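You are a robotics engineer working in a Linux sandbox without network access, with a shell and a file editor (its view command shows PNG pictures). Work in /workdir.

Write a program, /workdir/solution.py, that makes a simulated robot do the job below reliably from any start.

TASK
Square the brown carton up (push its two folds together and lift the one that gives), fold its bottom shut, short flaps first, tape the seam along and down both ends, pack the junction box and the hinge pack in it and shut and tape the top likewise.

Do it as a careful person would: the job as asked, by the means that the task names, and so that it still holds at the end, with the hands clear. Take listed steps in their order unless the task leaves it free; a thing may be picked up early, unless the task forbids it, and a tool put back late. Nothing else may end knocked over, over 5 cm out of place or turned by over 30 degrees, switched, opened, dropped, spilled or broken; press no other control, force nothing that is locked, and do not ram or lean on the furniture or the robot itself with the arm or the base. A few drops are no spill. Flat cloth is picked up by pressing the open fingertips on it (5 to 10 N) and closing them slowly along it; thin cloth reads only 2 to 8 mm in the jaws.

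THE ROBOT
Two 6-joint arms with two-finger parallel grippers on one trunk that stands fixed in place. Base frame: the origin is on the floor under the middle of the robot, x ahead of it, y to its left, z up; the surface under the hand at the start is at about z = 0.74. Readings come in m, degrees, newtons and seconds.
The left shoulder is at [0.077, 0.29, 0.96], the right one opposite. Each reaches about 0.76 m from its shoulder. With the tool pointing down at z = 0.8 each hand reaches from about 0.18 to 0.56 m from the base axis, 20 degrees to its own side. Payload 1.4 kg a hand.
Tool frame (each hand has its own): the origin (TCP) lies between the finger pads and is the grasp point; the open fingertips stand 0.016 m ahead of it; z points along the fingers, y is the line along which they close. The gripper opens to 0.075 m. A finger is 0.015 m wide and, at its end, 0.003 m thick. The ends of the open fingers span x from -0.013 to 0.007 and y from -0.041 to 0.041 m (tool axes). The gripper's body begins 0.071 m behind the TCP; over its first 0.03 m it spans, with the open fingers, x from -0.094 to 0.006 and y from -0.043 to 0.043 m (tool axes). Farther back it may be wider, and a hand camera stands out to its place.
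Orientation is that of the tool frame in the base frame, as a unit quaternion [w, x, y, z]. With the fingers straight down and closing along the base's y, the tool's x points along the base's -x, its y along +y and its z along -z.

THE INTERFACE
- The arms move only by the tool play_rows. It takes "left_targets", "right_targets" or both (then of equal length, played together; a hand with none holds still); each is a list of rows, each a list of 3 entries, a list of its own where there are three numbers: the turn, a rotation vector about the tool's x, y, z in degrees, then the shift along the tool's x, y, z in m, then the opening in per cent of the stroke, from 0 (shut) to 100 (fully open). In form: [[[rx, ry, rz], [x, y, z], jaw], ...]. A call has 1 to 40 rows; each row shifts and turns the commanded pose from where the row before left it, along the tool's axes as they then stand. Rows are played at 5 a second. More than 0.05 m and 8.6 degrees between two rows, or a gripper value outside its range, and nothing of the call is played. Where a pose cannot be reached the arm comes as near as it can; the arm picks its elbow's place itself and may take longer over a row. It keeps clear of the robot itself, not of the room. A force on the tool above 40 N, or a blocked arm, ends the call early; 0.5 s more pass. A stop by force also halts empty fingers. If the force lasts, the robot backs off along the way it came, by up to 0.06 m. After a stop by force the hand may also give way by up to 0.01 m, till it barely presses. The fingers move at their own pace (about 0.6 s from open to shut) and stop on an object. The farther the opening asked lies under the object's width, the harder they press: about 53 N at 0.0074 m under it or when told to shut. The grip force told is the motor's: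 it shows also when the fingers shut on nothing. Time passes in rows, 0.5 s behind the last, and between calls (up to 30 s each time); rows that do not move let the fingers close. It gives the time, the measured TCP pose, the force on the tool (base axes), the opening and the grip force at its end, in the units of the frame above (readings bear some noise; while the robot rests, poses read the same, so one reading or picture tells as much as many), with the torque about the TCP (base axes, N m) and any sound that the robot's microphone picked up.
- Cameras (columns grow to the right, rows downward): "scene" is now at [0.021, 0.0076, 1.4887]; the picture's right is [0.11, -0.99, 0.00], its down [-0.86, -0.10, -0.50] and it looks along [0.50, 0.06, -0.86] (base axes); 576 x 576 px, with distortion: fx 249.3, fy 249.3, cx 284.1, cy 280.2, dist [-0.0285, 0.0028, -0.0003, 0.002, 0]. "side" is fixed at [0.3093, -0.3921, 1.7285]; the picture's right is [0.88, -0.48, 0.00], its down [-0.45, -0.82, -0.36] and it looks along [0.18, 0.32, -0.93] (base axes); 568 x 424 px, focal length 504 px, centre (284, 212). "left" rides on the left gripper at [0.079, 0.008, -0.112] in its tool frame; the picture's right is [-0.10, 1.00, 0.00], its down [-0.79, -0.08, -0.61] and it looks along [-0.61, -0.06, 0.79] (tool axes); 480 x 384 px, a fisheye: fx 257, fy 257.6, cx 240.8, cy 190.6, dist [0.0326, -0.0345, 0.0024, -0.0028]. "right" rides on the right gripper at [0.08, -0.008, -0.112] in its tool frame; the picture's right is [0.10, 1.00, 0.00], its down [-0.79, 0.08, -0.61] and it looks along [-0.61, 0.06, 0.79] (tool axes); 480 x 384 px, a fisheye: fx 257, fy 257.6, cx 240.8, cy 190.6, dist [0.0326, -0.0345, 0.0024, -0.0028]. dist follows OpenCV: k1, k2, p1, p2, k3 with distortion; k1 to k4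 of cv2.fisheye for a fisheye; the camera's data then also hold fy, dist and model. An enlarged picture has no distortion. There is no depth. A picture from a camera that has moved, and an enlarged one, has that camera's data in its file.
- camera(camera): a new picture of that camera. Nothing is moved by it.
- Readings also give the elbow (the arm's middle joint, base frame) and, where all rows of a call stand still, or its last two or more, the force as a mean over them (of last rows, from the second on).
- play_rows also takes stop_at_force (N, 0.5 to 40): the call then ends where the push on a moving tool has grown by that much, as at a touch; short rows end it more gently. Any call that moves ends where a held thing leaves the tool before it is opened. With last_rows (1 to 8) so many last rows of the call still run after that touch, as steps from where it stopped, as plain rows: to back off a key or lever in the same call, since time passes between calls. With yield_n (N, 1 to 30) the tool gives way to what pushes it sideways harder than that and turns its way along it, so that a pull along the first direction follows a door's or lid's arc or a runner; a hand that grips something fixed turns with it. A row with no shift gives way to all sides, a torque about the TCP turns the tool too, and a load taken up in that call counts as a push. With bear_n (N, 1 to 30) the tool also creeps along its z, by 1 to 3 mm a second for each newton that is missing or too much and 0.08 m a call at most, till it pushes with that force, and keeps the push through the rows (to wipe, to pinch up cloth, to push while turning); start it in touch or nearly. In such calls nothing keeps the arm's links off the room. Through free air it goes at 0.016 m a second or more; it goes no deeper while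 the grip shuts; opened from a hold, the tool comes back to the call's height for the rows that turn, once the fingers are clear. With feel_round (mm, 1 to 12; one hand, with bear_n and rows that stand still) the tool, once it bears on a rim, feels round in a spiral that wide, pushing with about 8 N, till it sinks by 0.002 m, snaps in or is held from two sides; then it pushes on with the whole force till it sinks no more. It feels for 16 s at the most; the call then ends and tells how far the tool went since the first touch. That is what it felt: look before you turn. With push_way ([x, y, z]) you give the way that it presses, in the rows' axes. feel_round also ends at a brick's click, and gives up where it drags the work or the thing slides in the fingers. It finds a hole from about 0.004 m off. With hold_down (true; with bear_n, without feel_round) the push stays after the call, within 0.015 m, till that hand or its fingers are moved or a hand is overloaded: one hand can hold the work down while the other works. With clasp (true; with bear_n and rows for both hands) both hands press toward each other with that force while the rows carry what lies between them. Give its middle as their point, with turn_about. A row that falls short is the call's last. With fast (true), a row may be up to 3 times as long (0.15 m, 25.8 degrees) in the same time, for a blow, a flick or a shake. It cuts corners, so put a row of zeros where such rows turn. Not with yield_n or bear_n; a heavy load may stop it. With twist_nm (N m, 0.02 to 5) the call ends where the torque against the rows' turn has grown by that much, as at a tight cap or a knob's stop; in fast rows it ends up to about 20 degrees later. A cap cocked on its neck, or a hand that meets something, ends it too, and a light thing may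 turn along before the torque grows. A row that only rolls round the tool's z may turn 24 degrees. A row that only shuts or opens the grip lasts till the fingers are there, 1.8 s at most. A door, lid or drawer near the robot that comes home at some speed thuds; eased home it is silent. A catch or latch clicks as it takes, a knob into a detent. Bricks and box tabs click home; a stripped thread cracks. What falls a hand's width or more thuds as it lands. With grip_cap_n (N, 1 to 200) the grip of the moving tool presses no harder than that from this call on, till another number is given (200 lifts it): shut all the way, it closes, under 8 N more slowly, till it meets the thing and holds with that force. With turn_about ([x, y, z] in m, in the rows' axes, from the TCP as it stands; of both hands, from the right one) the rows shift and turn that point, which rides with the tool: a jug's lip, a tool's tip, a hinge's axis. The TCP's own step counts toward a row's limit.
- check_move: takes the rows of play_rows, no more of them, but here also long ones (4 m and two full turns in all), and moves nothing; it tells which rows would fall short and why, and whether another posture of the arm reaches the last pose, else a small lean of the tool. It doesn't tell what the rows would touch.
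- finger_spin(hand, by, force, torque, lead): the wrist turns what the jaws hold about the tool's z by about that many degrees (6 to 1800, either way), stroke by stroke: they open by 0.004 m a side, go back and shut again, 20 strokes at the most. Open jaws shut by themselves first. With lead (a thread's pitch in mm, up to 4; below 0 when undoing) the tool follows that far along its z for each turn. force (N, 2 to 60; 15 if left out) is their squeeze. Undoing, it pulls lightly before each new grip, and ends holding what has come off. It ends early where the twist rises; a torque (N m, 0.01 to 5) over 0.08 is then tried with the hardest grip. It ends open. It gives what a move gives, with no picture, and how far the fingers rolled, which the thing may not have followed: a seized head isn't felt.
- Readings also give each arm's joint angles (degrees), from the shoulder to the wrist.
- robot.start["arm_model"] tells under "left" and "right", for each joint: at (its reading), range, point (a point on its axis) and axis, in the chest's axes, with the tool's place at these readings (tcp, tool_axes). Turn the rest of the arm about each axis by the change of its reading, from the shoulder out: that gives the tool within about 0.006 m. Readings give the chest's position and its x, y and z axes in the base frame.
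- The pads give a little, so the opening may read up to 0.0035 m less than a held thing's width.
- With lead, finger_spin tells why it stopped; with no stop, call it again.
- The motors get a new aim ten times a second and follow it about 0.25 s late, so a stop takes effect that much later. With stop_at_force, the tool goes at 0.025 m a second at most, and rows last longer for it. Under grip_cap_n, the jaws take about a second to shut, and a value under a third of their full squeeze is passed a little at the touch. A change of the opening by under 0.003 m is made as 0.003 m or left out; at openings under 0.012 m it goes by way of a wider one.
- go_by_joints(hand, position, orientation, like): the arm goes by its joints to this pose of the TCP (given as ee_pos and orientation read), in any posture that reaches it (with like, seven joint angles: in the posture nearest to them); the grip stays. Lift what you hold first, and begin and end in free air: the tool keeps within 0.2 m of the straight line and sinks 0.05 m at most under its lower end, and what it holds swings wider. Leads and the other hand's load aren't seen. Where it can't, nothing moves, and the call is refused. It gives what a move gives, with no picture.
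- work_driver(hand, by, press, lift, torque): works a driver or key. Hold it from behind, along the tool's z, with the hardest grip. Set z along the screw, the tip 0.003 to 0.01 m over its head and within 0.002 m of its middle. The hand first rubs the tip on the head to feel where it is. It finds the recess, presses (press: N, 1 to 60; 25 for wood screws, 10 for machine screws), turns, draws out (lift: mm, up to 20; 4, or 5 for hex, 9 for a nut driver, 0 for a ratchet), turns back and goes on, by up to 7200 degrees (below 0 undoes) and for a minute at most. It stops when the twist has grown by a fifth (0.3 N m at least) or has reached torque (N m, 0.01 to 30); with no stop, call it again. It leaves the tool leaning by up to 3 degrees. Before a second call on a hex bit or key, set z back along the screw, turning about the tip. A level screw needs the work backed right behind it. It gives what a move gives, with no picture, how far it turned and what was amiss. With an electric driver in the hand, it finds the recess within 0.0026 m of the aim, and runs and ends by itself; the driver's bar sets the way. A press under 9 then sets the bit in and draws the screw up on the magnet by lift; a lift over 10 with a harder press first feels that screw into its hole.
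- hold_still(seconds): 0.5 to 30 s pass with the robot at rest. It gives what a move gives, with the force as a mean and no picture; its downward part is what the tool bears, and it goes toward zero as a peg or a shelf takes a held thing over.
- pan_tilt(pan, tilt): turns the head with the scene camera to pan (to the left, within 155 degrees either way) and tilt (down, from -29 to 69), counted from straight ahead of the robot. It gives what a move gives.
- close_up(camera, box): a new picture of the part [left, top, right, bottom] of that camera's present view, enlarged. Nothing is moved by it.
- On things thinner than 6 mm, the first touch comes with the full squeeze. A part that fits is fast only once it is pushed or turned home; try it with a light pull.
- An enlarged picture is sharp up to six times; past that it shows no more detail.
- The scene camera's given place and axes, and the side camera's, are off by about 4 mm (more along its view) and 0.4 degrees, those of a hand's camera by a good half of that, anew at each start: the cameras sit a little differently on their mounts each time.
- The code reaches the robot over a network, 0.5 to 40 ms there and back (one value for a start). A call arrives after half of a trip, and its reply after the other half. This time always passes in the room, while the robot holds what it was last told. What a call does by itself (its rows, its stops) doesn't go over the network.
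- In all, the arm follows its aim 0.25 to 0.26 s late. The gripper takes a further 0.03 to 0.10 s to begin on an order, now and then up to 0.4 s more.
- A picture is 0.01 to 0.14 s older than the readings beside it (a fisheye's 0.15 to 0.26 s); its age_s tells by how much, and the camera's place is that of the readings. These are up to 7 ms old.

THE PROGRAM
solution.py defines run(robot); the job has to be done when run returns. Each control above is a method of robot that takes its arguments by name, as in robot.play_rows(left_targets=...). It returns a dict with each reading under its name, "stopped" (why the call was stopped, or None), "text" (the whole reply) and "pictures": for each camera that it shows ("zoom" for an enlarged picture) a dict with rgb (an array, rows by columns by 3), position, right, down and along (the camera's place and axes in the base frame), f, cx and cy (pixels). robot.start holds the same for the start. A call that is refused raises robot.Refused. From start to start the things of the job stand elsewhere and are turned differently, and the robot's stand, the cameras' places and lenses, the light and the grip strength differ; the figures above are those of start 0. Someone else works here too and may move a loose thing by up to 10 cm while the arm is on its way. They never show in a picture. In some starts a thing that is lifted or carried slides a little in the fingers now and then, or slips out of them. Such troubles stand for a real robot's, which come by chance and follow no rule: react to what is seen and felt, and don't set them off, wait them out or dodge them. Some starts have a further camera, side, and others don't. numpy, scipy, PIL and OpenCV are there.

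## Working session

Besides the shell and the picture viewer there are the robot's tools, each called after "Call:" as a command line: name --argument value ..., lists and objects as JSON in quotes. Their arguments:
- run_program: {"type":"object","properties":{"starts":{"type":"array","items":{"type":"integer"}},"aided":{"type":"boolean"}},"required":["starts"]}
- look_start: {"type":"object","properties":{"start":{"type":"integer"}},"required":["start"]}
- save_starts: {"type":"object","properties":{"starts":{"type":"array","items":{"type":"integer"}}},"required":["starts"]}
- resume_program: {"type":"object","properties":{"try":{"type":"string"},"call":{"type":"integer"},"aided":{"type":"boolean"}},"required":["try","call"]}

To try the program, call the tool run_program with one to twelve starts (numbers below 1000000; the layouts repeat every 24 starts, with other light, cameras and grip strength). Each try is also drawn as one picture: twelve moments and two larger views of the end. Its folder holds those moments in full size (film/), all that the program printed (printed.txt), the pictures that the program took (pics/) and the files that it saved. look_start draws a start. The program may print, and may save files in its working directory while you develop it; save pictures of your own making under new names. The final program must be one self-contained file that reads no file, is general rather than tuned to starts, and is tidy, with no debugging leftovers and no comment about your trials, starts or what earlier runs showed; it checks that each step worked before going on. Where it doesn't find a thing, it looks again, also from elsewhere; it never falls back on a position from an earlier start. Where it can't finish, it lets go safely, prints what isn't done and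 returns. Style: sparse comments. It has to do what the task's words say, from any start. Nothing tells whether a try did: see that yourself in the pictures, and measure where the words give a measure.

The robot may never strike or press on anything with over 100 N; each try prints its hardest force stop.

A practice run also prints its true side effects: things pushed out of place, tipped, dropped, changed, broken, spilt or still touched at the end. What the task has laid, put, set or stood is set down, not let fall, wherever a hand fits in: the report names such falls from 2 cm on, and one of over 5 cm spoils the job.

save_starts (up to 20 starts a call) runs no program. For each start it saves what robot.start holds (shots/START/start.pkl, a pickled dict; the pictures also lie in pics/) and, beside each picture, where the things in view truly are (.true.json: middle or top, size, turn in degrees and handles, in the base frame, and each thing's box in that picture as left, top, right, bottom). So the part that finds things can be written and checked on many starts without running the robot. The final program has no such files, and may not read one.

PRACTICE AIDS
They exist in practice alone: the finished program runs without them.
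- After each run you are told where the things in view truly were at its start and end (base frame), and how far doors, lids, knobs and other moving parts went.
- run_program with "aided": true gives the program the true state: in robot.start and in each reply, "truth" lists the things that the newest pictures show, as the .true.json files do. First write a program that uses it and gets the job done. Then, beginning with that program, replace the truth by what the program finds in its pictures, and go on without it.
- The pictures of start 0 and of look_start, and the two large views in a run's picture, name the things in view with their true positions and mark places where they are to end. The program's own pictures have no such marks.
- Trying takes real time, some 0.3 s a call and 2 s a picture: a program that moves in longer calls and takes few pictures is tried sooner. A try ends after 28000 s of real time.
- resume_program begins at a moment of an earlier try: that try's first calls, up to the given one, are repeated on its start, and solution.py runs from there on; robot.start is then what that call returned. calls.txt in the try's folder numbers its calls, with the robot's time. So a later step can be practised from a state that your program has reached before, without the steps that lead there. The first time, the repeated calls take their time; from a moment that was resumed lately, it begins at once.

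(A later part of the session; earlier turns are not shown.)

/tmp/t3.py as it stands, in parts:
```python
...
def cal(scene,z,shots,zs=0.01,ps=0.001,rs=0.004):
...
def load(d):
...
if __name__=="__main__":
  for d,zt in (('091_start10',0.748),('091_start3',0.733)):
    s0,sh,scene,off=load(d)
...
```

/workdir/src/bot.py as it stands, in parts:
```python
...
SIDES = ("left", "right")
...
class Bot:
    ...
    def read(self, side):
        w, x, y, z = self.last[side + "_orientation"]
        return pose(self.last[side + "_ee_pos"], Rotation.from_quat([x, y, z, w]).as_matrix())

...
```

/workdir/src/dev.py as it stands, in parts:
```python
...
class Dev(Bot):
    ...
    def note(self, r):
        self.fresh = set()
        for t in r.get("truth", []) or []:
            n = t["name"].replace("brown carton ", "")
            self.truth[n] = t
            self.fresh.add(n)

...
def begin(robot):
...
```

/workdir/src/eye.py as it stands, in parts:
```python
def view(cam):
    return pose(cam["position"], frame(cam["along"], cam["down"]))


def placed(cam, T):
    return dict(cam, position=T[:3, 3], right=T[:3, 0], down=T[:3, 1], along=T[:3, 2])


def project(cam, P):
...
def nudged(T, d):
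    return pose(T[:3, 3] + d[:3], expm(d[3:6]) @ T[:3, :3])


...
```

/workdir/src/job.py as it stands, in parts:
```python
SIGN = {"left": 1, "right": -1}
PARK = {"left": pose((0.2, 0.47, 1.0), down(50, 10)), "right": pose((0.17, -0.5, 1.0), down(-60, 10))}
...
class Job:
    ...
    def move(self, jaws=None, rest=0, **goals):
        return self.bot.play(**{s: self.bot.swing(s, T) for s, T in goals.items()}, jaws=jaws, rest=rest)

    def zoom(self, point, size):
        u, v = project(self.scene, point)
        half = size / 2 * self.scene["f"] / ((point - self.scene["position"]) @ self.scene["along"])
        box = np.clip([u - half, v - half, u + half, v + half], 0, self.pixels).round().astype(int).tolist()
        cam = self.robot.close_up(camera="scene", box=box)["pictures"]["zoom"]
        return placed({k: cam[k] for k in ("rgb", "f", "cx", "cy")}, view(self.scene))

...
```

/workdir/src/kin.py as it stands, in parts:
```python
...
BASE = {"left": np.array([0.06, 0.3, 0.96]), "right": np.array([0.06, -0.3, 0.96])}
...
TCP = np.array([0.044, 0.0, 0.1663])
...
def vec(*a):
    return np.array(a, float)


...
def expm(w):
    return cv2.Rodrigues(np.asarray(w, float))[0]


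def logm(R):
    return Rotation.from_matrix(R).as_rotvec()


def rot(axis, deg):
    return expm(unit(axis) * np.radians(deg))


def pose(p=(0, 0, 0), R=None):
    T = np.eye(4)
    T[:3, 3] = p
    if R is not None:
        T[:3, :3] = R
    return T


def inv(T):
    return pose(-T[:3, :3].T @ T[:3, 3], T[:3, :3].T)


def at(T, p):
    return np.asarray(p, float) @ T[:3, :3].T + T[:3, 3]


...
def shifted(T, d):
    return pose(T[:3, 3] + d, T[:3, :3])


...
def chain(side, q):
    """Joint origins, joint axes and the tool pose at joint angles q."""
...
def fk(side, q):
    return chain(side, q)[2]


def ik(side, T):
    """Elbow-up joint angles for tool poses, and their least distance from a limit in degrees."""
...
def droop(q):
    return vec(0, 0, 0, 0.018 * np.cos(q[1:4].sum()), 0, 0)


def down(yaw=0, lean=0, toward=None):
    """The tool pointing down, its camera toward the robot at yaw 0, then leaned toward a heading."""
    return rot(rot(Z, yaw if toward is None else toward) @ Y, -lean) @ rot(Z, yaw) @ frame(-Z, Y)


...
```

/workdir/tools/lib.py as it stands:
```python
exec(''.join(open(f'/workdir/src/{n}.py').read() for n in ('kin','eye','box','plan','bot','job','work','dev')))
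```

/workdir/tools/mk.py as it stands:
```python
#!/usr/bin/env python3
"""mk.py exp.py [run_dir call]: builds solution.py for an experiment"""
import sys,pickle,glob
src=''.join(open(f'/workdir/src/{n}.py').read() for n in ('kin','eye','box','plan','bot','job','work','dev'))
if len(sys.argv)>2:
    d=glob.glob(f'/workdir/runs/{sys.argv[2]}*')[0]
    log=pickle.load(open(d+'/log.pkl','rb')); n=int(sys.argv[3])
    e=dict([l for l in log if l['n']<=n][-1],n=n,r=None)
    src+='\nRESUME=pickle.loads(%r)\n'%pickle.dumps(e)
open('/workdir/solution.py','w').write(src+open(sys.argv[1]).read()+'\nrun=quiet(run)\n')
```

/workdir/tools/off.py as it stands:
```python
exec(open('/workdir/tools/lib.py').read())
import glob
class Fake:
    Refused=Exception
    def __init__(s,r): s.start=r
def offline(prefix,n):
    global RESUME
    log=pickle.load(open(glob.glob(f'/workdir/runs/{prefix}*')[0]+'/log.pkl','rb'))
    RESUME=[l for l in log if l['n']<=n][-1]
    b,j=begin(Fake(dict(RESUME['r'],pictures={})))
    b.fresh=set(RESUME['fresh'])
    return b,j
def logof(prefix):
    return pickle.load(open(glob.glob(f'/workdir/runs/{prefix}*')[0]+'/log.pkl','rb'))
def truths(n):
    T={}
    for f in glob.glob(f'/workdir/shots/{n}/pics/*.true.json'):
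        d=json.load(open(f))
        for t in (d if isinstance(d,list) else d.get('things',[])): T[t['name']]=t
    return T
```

View /workdir/v/a.png

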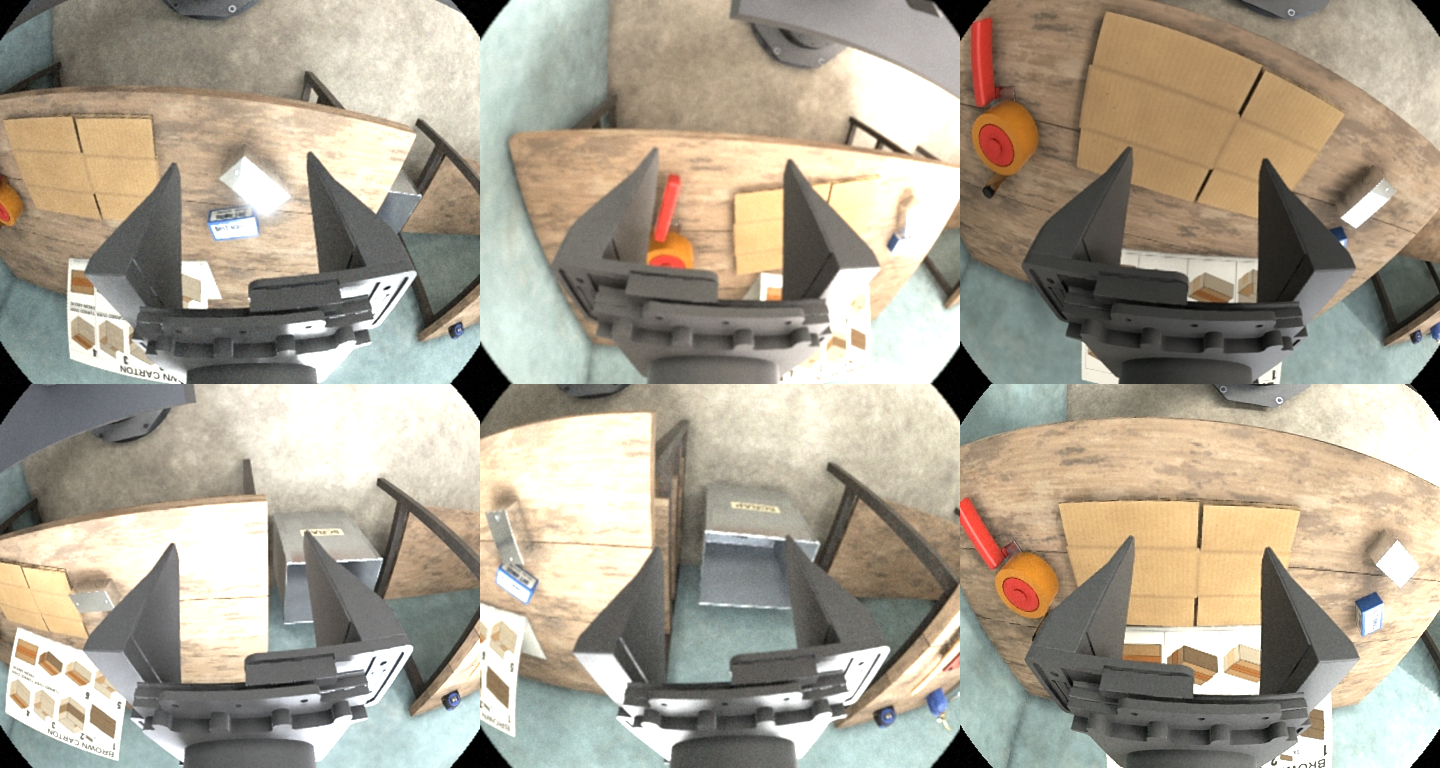

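```bash
cd /workdir; cat > /tmp/t4.py <<'E'
exec(open('/workdir/tools/off.py').read())
for n in range(24):
    r=pickle.load(open(f'shots/{n}/start.pkl','rb')); o=[]
    for s in SIDES:
        cam=r['pictures'][s]
        d=json.load(open(glob.glob(f'shots/{n}/pics/*{s}.true.json')[0])); e=[]
        for t in (d if isinstance(d,list) else d.get('things',[])):
            if t['name'] in ('junction box','hinge pack','brown carton back wall','brown carton left wall','brown carton left bottom flap','brown carton left top flap') and 'box' in t:
                b=np.array(t['box'],float)
                if b.min()>2 and b[2]<478 and b[3]<382: e.append(b.reshape(2,2).mean(0)-project(cam,t['centre']))
        o.append(np.mean(e,0).round().astype(int) if e else '-')
    print(n,*o,end=' | ')
print(t)
r=pickle.load(open(f'shots/3/start.pkl','rb')); r2=pickle.load(open(f'shots/10/start.pkl','rb'))
for a in (r,r2):
    print(a['chest position'],a['chest axes']); m=a['arm_model']['right']; print([(j['point'],j['at']) for j in (m['joints'] if 'joints' in m else m)][:3])
E
python3 /tmp/t4.py
```

```text
0 [ -2 -12] [-9 -1] | 1 [ 7 -9] [12  0] | 2 [-14 -16] [  9 -12] | 3 [11  9] [-34   4] | 4 [-3  0] [-7 -4] | 5 [ -7 -17] [-8 -6] | 6 [ 7 17] [-4 -9] | 7 [10 -1] [  1 -15] | 8 [ 9 -2] [15 -2] | 9 [1 3] [-1 -3] | 10 [0 4] [15 -2] | 11 [-5 -2] [-6 -1] | 12 [-7 -2] [5 4] | 13 [-5  0] [ -4 -10] | 14 [1 3] [-2 -7] | 15 [ -3 -11] [7 7] | 16 [ 8 17] [8 0] | 17 [14 16] [2 1] | 18 [ 0 -4] [ -9 -10] | 19 [-6 -3] [-14  -8] | 20 [-4 -4] [-15  -4] | 21 [1 4] [-3 -7] | 22 [-9 -5] [-6 -2] | 23 [4 8] [-6  0] | {'name': 'leaflet', 'centre': [0.762, -0.273, 0.875], 'size': [0.42, 0.193, 0.265], 'yaw': -96.0, 'tilt': 0, 'foot_top_z': [0.742, 1.007], 'box': [50, 242, 292, 400]}
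[0.0002, 0.0, 0.9601] [[1.0, 0.0, 0.0], [0.0, 1.0, 0.0], [0.0, 0.0, 1.0]]Traceback (most recent call last):
  File "/tmp/t4.py", line 16, in <module>
    print(a['chest position'],a['chest axes']); m=a['arm_model']['right']; print([(j['point'],j['at']) for j in (m['joints'] if 'joints' in m else m)][:3])
                                                                                   ~^^^^^^^^^
TypeError: string indices must be integers, not 'str'
```

```bash
cd /workdir; cat > /tmp/t4.py <<'E'
__name__='x'
exec(open('/tmp/t3.py').read()); exec(open('/tmp/t2.py').read())
d='091_start3'
s0,sh,scene,off=load(d)
x,res,sd=cal(s0,0.733,[a for a in sh if a[0]=='left'],0.01)
eye=s0['position']+x[:3]; z=0.733
R=[]
for s,q,mount,cam,rays,px in sh:
    if s=='left': continue
    ray=rays@expm(x[3:6]).T; P=eye+ray*(z-eye[2])/ray[:,2:]
    V=fk(s,q)@mount
    f=least_squares(lambda d:(project(placed(cam,nudged(V,d)),P)-px).ravel(),np.zeros(6))
    R.append((q,mount,nudged(V,f.x)))
    M=nudged(V,f.x)@inv(mount); T=fk(s,q); Rz=rot(Z,-np.degrees(q[0]))
    w=at(T,-TCP); 
    if len(R)<24: print(np.degrees(q).round(),(Rz@(w-BASE[s])*1000).round(),'dwrist',(Rz@(at(M,-TCP)-w)*1000).round(),'rot',np.degrees(Rz@logm(M[:3,:3]@T[:3,:3].T)).round(1),P.mean(0)[:2].round(2),P.std(0)[:2].round(2))
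E
python3 /tmp/t4.py
```

```text
[ -6.  41. -23.  55.  12.  50.] [465.   0. 114.] dwrist [ 4. -2. -8.] rot [ 2.  11.3  2.2] [ 0.52 -0.55] [0.16 0.12]
[-16.  22.   8.  57. -31.  -6.] [367.   0.  99.] dwrist [16.  6. -7.] rot [1.8 9.4 1.6] [ 0.43 -0.13] [0.07 0.2 ]
[-22.   8.  27.  37.  -5.  29.] [313.  -0.  98.] dwrist [ 23.  13. -11.] rot [ 1.3 10.4  2.6] [ 0.43 -0.44] [0.07 0.1 ]
[  5.  39. -16.  58.  20.  65.] [446.  -0.  96.] dwrist [-4. -4. -5.] rot [1.9 9.6 1.8] [ 0.41 -0.46] [0.1  0.09]
[  5.  36. -11.  45.   1.  -9.] [448.   0.  96.] dwrist [  8.  -6. -11.] rot [ 1.5 10.8  1.9] [ 0.58 -0.1 ] [0.11 0.24]
[ -3.  38.  -6.  39.  11. -30.] [445.  -0.  59.] dwrist [  3.  -8. -14.] rot [2.4 9.2 2.4] [ 0.58 -0.58] [0.04 0.04]
[-18.  51. -39.  73.  -6. -12.] [483.   0. 104.] dwrist [-2.  1. -6.] rot [ 1.9 10.2  1.6] [ 0.53 -0.52] [0.11 0.23]
[  4.  18.  10.  61.  -7. -38.] [347.  -0. 115.] dwrist [17. -5. -6.] rot [2.1 9.9 1.5] [ 0.46 -0.27] [0.13 0.16]
[  4.  21.  17.  49.  -6. -31.] [348.   0.  66.] dwrist [13. -6. -4.] rot [2.3 9.5 1.6] [ 0.38 -0.34] [0.02 0.07]
[-14.  39. -10.  54.   3. -22.] [437.  -0.  68.] dwrist [ 7.  3. -6.] rot [ 2.1 10.4  1.7] [ 0.51 -0.58] [0.11 0.13]
[-19.  50. -30.  63.   1.  38.] [482.   0.  69.] dwrist [ 0.  1. -6.] rot [ 2.  10.5  1.9] [ 0.54 -0.48] [0.19 0.1 ]
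[ 5. 30. -7. 65.  6. 57.] [402.   0. 116.] dwrist [12. -9. -7.] rot [ 2.8 10.8  1.5] [ 0.48 -0.24] [0.17 0.09]
[  9.  43. -33.  75.  -1. -80.] [460.   0. 135.] dwrist [ 1. -5. -5.] rot [ 2.1 10.5  1.3] [ 0.43 -0.07] [0.1  0.16]
[ -5.  25.   3.  58.  -6. -21.] [382.  -0. 102.] dwrist [11.  2. -6.] rot [1.8 9.7 1.8] [ 0.41 -0.27] [0.07 0.22]
[ -3.  17.  18.  44.   4. -53.] [347.  -0.  89.] dwrist [17. -3. -8.] rot [ 2.4 10.6  1.9] [ 0.55 -0.38] [0.21 0.05]
[ -9.  36. -12.  56. -19. -75.] [437.  -0.  98.] dwrist [ 4.  4. -6.] rot [1.7 9.7 1.6] [ 0.6  -0.33] [0.2  0.05]
[-16.  21.   7.  38.   2. -56.] [390.  -0. 118.] dwrist [ 14.   8. -12.] rot [ 1.4 10.5  2.6] [ 0.61 -0.56] [0.16 0.17]
[-10.  37.  -8.  34.   1.  48.] [456.   0.  81.] dwrist [  7.  -2. -10.] rot [ 1.2 10.9  2.1] [ 0.53 -0.54] [0.16 0.11]
[  5.   8.  32.  38.   3. -68.] [298.   0.  76.] dwrist [ 23.  -5. -10.] rot [ 1.9 10.7  1.8] [ 0.37 -0.3 ] [0.01 0.07]
[-24.   6.  36.  19.  -9. -75.] [306.  -0.  79.] dwrist [ 23.  17. -14.] rot [ 0.4 10.2  2.5] [ 0.48 -0.49] [0.12 0.11]
[ 10.  29.  -4.  50.   6. -27.] [415.   0. 108.] dwrist [10. -5. -8.] rot [ 1.9 10.6  2.3] [ 0.62 -0.2 ] [0.2  0.24]
[ -8.  27.   4.  51. -37. -13.] [392.   0.  86.] dwrist [12.  2. -7.] rot [1.6 9.1 1.6] [ 0.43 -0.02] [0.07 0.13]
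[ -1.  46. -24.  54.  -7.  10.] [476.   0.  73.] dwrist [ 16. -18. -20.] rot [ 3.9 11.2  3.5] [0.58 0.  ] [0.07 0.13]
```

```bash
cd /workdir; cat > /tmp/t5.py <<'E'
__name__='x'
exec(open('/tmp/t3.py').read())
def cal2(scene,z,shots,model,sp,zs=1e-4,ps=0.0007,rs=0.003):
    n=len(sp)
    spread = np.r_[[0.004] * 3, [0.007] * 3, zs, (list(sp) + [0.002] * 3 + [0.004] * 3) * 2]; m=len(spread)
    spread=np.r_[spread, ([ps] * 3 + [rs] * 3) * len(shots)]
    def one(x,y,shot):
        side, q, mount, cam, rays, pixels=shot
        arm=x[7 + (n+6) * SIDES.index(side):]; eye=scene["position"]+x[:3]
        ray = rays @ expm(x[3:6]).T
        T = nudged(model(side,q,arm), y) @ nudged(mount, arm[n:])
        return (project(placed(cam, T), eye + ray * (z + x[6] - eye[2]) / ray[:, 2:]) - pixels).ravel() / 0.35
    x=np.zeros(len(spread))
    for it in range(5):
        H=np.diag(1/spread**2); g=x/spread**2; c=((x/spread)**2).sum()
        for i,s in enumerate(shots):
            idx=np.r_[0:7,7+(n+6)*SIDES.index(s[0])+np.arange(n+6),m+6*i+np.arange(6)]
            f=lambda x:one(x,x[m+6*i:],s); r=f(x); J=[]
            for k in idx:
                y=x.copy(); y[k]+=1e-6; J.append((f(y)-r)/1e-6)
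            J=np.array(J); w=1/np.sqrt(1+(r/3)**2) if it>1 else 1+0*r
            H[np.ix_(idx,idx)]+=(J*w)@J.T; g[idx]+=(J*w)@r; c+=(r*r*w).sum()
        x=x-np.linalg.solve(H,g)
    ev=c+np.linalg.slogdet(H)[1]+2*np.log(spread).sum()
    return x,ev,x[7:7+n],x[13+n:13+2*n],x[m:].reshape(-1,6)
o=[0.03,0.05,0.07,0.12,0.05,0.05]
def m0(s,q,a): return fk(s,q+a[:6]+droop(q))
def m1(s,q,a): return shifted(m0(s,q,a),a[6:9])
def m2(s,q,a): return fk(s,q+a[:6]+droop(q)+a[6:12]*(q-vec(0,.5,0,.9,0,0)))
def m3(s,q,a): T=m1(s,q,a); return shifted(T,a[9:18].reshape(3,3)@(at(T,-TCP)-BASE[s]-vec(.4,0,.1)))
def m4(s,q,a): T=m1(s,q,a); return shifted(T,a[9:18].reshape(3,3)@(T[:3,3]-BASE[s]-vec(.4,0,-.1)))
def m5(s,q,a): return fk(s,q+a[:6]+droop(q)+a[6:12]*np.sin(2*q)+a[12:18]*np.cos(2*q))
if len(sys.argv)>1:
  d,zt=(('091_start10',0.748),('091_start3',0.733))[int(sys.argv[1])]
  s0,sh,scene,off=load(d); out=d
  for name,m,sp in (('off',m0,o),('base',m1,o+[.02]*3),('gain',m2,o+[.03]*6),('warpW',m3,o+[.02]*3+[.04]*9),('warpT',m4,o+[.02]*3+[.04]*9),('sin2',m5,o+[.015]*12)):
    x,ev,l,r,e=cal2(s0,zt,sh,m,sp)
    out+=f"\n{name} {ev:.0f} scene {(x[:6]*1000).round()} res {(e.std(0)*1000).round(1)}"
    if name in('base','warpW','gain'):
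      for a in (l,r): out+=f"\n     {np.degrees(a[:6]).round(1)} {(a[6:]*1000).round()}"
  print(re.sub(' +',' ',out))
E
export OMP_NUM_THREADS=1; python3 /tmp/t5.py 0 & python3 /tmp/t5.py 1; wait
```

```text
091_start3
off 5028 scene [-22. 4. 15. -10. 1. -20.] res [2.3 1.7 1.7 4.1 3.9 3.1]
base 4224 scene [-2. 0. 17. -9. 1. 1.] res [2. 1.4 1.1 3.3 3.5 3.1]
 [-0.3 0. 0.5 0.9 -0.5 2.7] [15. 3. 4.]
 [-0.8 0.4 -8.4 18.4 -2.2 -2.1] [ 29. -5. -33.]
gain 3968 scene [-19. 2. 6. -8. 2. -22.] res [1.3 1.3 1.4 3.2 3.7 2.8]
 [-1.5 -0.5 0.9 1. -0.5 2.9] [-0. 2. 1. 5. -0. 1.]
 [-2.3 1.2 -1.3 10.4 -2.3 -2.2] [-14. -85. -66. -7. -22. 1.]
warpW 3376 scene [-1. 0. -3. -8. 1. -0.] res [0.8 0.9 0.8 3. 2.7 2.9]
 [-0.2 -0.1 0.6 0.9 -0.5 2.9] [ 4. -4. -2. -11. 1. -8. -7. -12. 1. 3. 2. -11.]
 [-0.5 -2.1 -1.9 14.1 -2.1 -1.8] [ 30. 0. -30. -126. 16. 39. 8. -1. -7. -28. 1. -3.]
warpT 3655 scene [-1. 0. -4. -8. 1. 0.] res [1.1 1.3 0.9 3.1 2.9 3. ]
sin2 3959 scene [-19. 2. 8. -8. 2. -20.] res [1.4 1.3 1.2 3.2 3.9 2.9]
091_start10
off 3320 scene [ 8. 2. 5. -4. 9. 14.] res [0.5 0.9 0.7 3.8 1.7 3. ]
base 3319 scene [ 1. 0. 7. -4. 9. 1.] res [0.5 0.8 0.7 3.7 1.7 2.9]
 [-0.6 -0.1 0.6 -1.3 -1.7 -0.2] [-3. -1. 3.]
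 [ 0.1 -0. 0.5 -3. 1.1 0.3] [-11. -3. 5.]
gain 3325 scene [ 9. 2. 4. -4. 9. 14.] res [0.5 0.8 0.6 3.6 1.6 2.8]
 [ 0.1 -0.1 0.4 -1.1 -1.7 -0.2] [-4. 2. 2. 4. -1. 0.]
 [ 0.8 -0.4 -0. -2.2 1. 0.3] [-8. 10. 4. 1. -8. -1.]
warpW 3347 scene [ 1. 0. -0. -4. 9. 1.] res [0.5 0.8 0.5 3.7 1.6 2.9]
 [-0.5 -0. 0.4 -1.1 -1.7 -0.1] [-7. -5. 0. -4. 0. -7. -6. -9. -0. -3. 7. -7.]
 [ 0.1 -0.1 0.4 -2.9 1.1 0.3] [-15. -0. 1. -9. -3. -9. -3. -13. 5. -5. 6. 0.]
warpT 3341 scene [ 1. 0. -4. -4. 9. 1.] res [0.4 0.8 0.5 3.7 1.7 2.9]
sin2 3336 scene [ 9. 2. 4. -4. 9. 14.] res [0.4 0.8 0.6 3.6 1.5 2.7]
```

```bash
cd /workdir; cat > /tmp/t4.py <<'E'
exec(open('/workdir/tools/off.py').read())
ims=[]
for n,cn in ((3,'scene'),(3,'side'),(9,'scene')):
    r=pickle.load(open(f'shots/{n}/start.pkl','rb')); s='right'
    if cn not in r['pictures']: continue
    cam=r['pictures'][cn]; w,x,y,z=r[s+'_orientation']; T=pose(r[s+'_ee_pos'],Rotation.from_quat([x,y,z,w]).as_matrix()); print(T[:3,3],np.degrees(ik(s,T)[0]))
    im=cv2.resize(cam['rgb'][...,::-1],None,fx=2,fy=2,interpolation=cv2.INTER_CUBIC)
    P=np.r_[chain(s,ik(s,T)[0])[0],at(T,[(0,.0375,.016),(0,-.0375,.016),(0.08,-0.008,-0.112)])]
    for p in P: cv2.circle(im,tuple((project(cam,p)*2+0.5).round().astype(int)),3,(0,0,255),-1)
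    c=(project(cam,P[4])*2).astype(int); im=cv2.copyMakeBorder(im,250,250,250,250,0)
    ims.append(cv2.convertScaleAbs(im[c[1]+100:c[1]+600,c[0]:c[0]+480],alpha=1.4))
cv2.imwrite('v/a.png',np.hstack(ims))
E
python3 /tmp/t4.py
```

```text
[ 0.2532 -0.4807  1.0106] [-37.1387   4.4873   2.788   81.1188   0.2168 -37.4856]
[ 0.2532 -0.4807  1.0106] [-37.1387   4.4873   2.788   81.1188   0.2168 -37.4856]
[ 0.3382 -0.5042  0.947 ] [-32.1728  24.0835  -7.2214  72.6181   0.6216 -31.3735]
```

View /workdir/v/a.png

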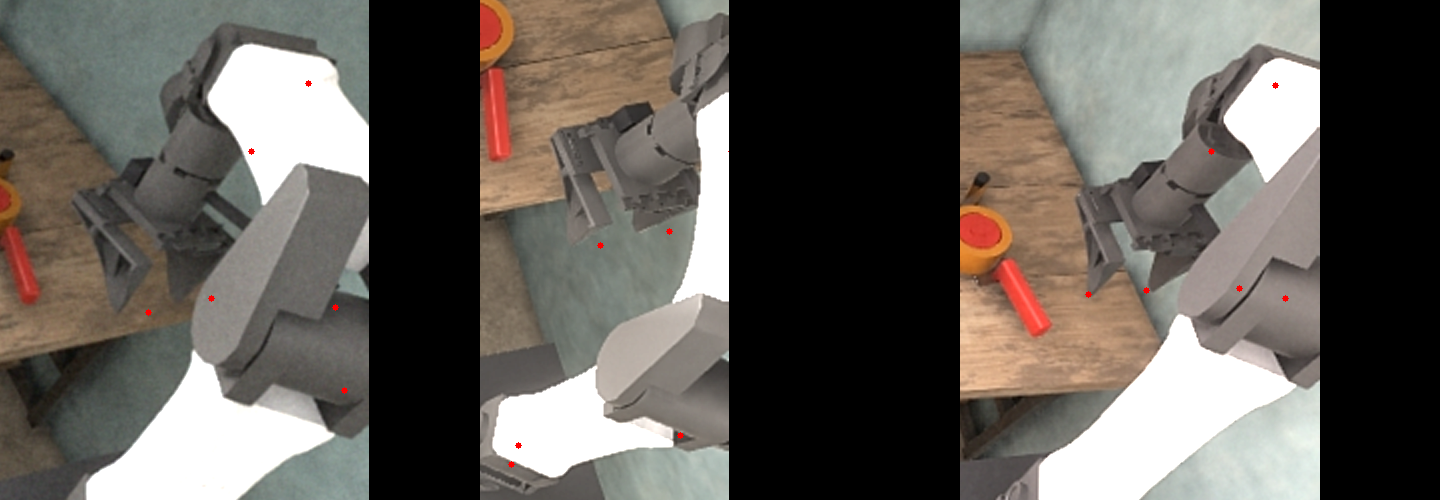

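```bash
cd /workdir; cat > exp/e52.py <<'E'

SURVEY = ((0.44, 0.2, 0.92, 0, 15, 0), (0.33, 0.18, 0.97, -20, 30, -20), (0.36, 0.38, 0.9, -50, 20, -50), (0.48, 0.36, 0.88, -85, 5, -85),
          (0.5, 0.25, 0.95, -60, 45, -10), (0.44, 0.13, 0.9, -95, 35, -80), (0.5, 0.13, 0.88, -25, 40, -30), (0.42, 0.14, 0.9, -10, 45, -75),
          (0.42, 0.19, 0.9, 55, 20, -20))
def run(robot):
    b,j=begin(robot); self=j
    self.move(**PARK)
    self.robot.pan_tilt(pan=-10, tilt=58)
    r=self.robot.camera(camera="scene"); b.note(r)
    self.scene = dict(r["pictures"]["scene"].items())
    self.pixels = len(self.scene["rgb"])
    cams = [self.scene] + [self.zoom(vec(0.52, y, self.z), 0.55) for y in (0.2, -0.48, -0.14)]
    truth=dict(b.truth); shots=[]
    for x, y, z, yaw, lean, toward in SURVEY:
        self.move(rest=1, **{s: pose((x, k * y - 0.08, z), down(k * yaw, lean, k * toward)) for s, k in SIGN.items()})
        for s in SIDES:
            cam = dict(self.robot.camera(camera=s)["pictures"][s].items())
            shots.append((s, ik(s, b.read(s))[0], inv(b.read(s)) @ view(cam), cam))
    pickle.dump(dict(cams=cams,shots=shots,truth=truth),open("cal.pkl","wb"))
    j.move(**{s:pose((0.25,k*0.5,1.15),down(k*60,85)) for s,k in SIGN.items()})
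    robot.pan_tilt(pan=120,tilt=0)
E
python3 - <<'E'
exec(open('/workdir/tools/lib.py').read()); exec(open('/workdir/exp/e52.py').read())
for x, y, z, yaw, lean, toward in SURVEY:
    print(*[(np.degrees(ik(s,pose((x, k * y - 0.08, z), down(k * yaw, lean, k * toward)))[0]).round(),round(float(ik(s,pose((x, k * y - 0.08, z), down(k * yaw, lean, k * toward)))[1]))) for s, k in SIGN.items()])
E
python3 tools/mk.py exp/e52.py
```

```text
(array([-25.,  30., -10.,  57.,  -6., -25.]), 31) (array([ 3., 20.,  3., 51.,  1.,  3.]), 37)
(array([-39.,  -3.,  22.,  42.,  -9., -17.]), 46) (array([  6., -17.,  34.,  44.,  -7., -12.]), 44)
(array([ 2.,  3., 29., 45., 16., 51.]), 43) (array([-31.,  15.,  14.,  57., -20., -80.]), 31)
(array([ -7.,  36., -11.,  64.,   5.,  78.]), 24) (array([ -15.,   40.,  -17.,   68.,   -5., -100.]), 18)
(array([-23.,  12.,  19.,  14.,  -9.,  40.]), 66) (array([ -2.,   6.,  27.,  13.,  -9., -59.]), 58)
(array([-28.,  26.,   4.,  37.,  27.,  61.]), 51) (array([  5.,  19.,  12.,  48., -34., -87.]), 31)
(array([-29.,  30.,   6.,  14.,   1.,  -4.]), 61) (array([  8.,  20.,  20.,  12., -14., -13.]), 65)
(array([-19.,  24.,  14.,  22.,  36., -19.]), 52) (array([ -5.,  24.,  13.,  43., -44., -11.]), 44)
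(array([-22.,  16.,  17.,  37.,  -1., -77.]), 41) (array([-4., 11., 23., 37., -8., 52.]), 51)
```

```bash
cd /workdir; python3 - <<'E'
s=open('exp/e52.py').read()
a=s.index("SURVEY"); b=s.index("def run")
s=s[:a]+'''SURVEY = ((0.44, 0.12, -0.28, 0, 15, 0), (0.33, 0.12, -0.22, -20, 30, -20), (0.36, 0.3, -0.48, -50, 20, -50), (0.48, 0.28, -0.44, -85, 5, -85),
          (0.5, 0.24, -0.2, -60, 45, -10), (0.44, 0.2, -0.08, -95, 35, -80), (0.5, 0.14, -0.12, -25, 40, -30), (0.42, -0.04, -0.34, -10, 45, -75),
          (0.42, 0.07, -0.33, 55, 20, -20))
'''+s[b:]
s=s.replace("for x, y, z, yaw, lean, toward in SURVEY","for x, *ys, z, yaw, lean, toward in SURVEY").replace("pose((x, k * y - 0.08, z), down(k * yaw, lean, k * toward)) for s, k in SIGN.items()","pose((x, y, z), down(SIGN[s] * yaw, lean, SIGN[s] * toward)) for s, y in zip(SIDES, ys)")
open('exp/e52.py','w').write(s)
E
python3 tools/mk.py exp/e52.py
```

```text
(no output)
```

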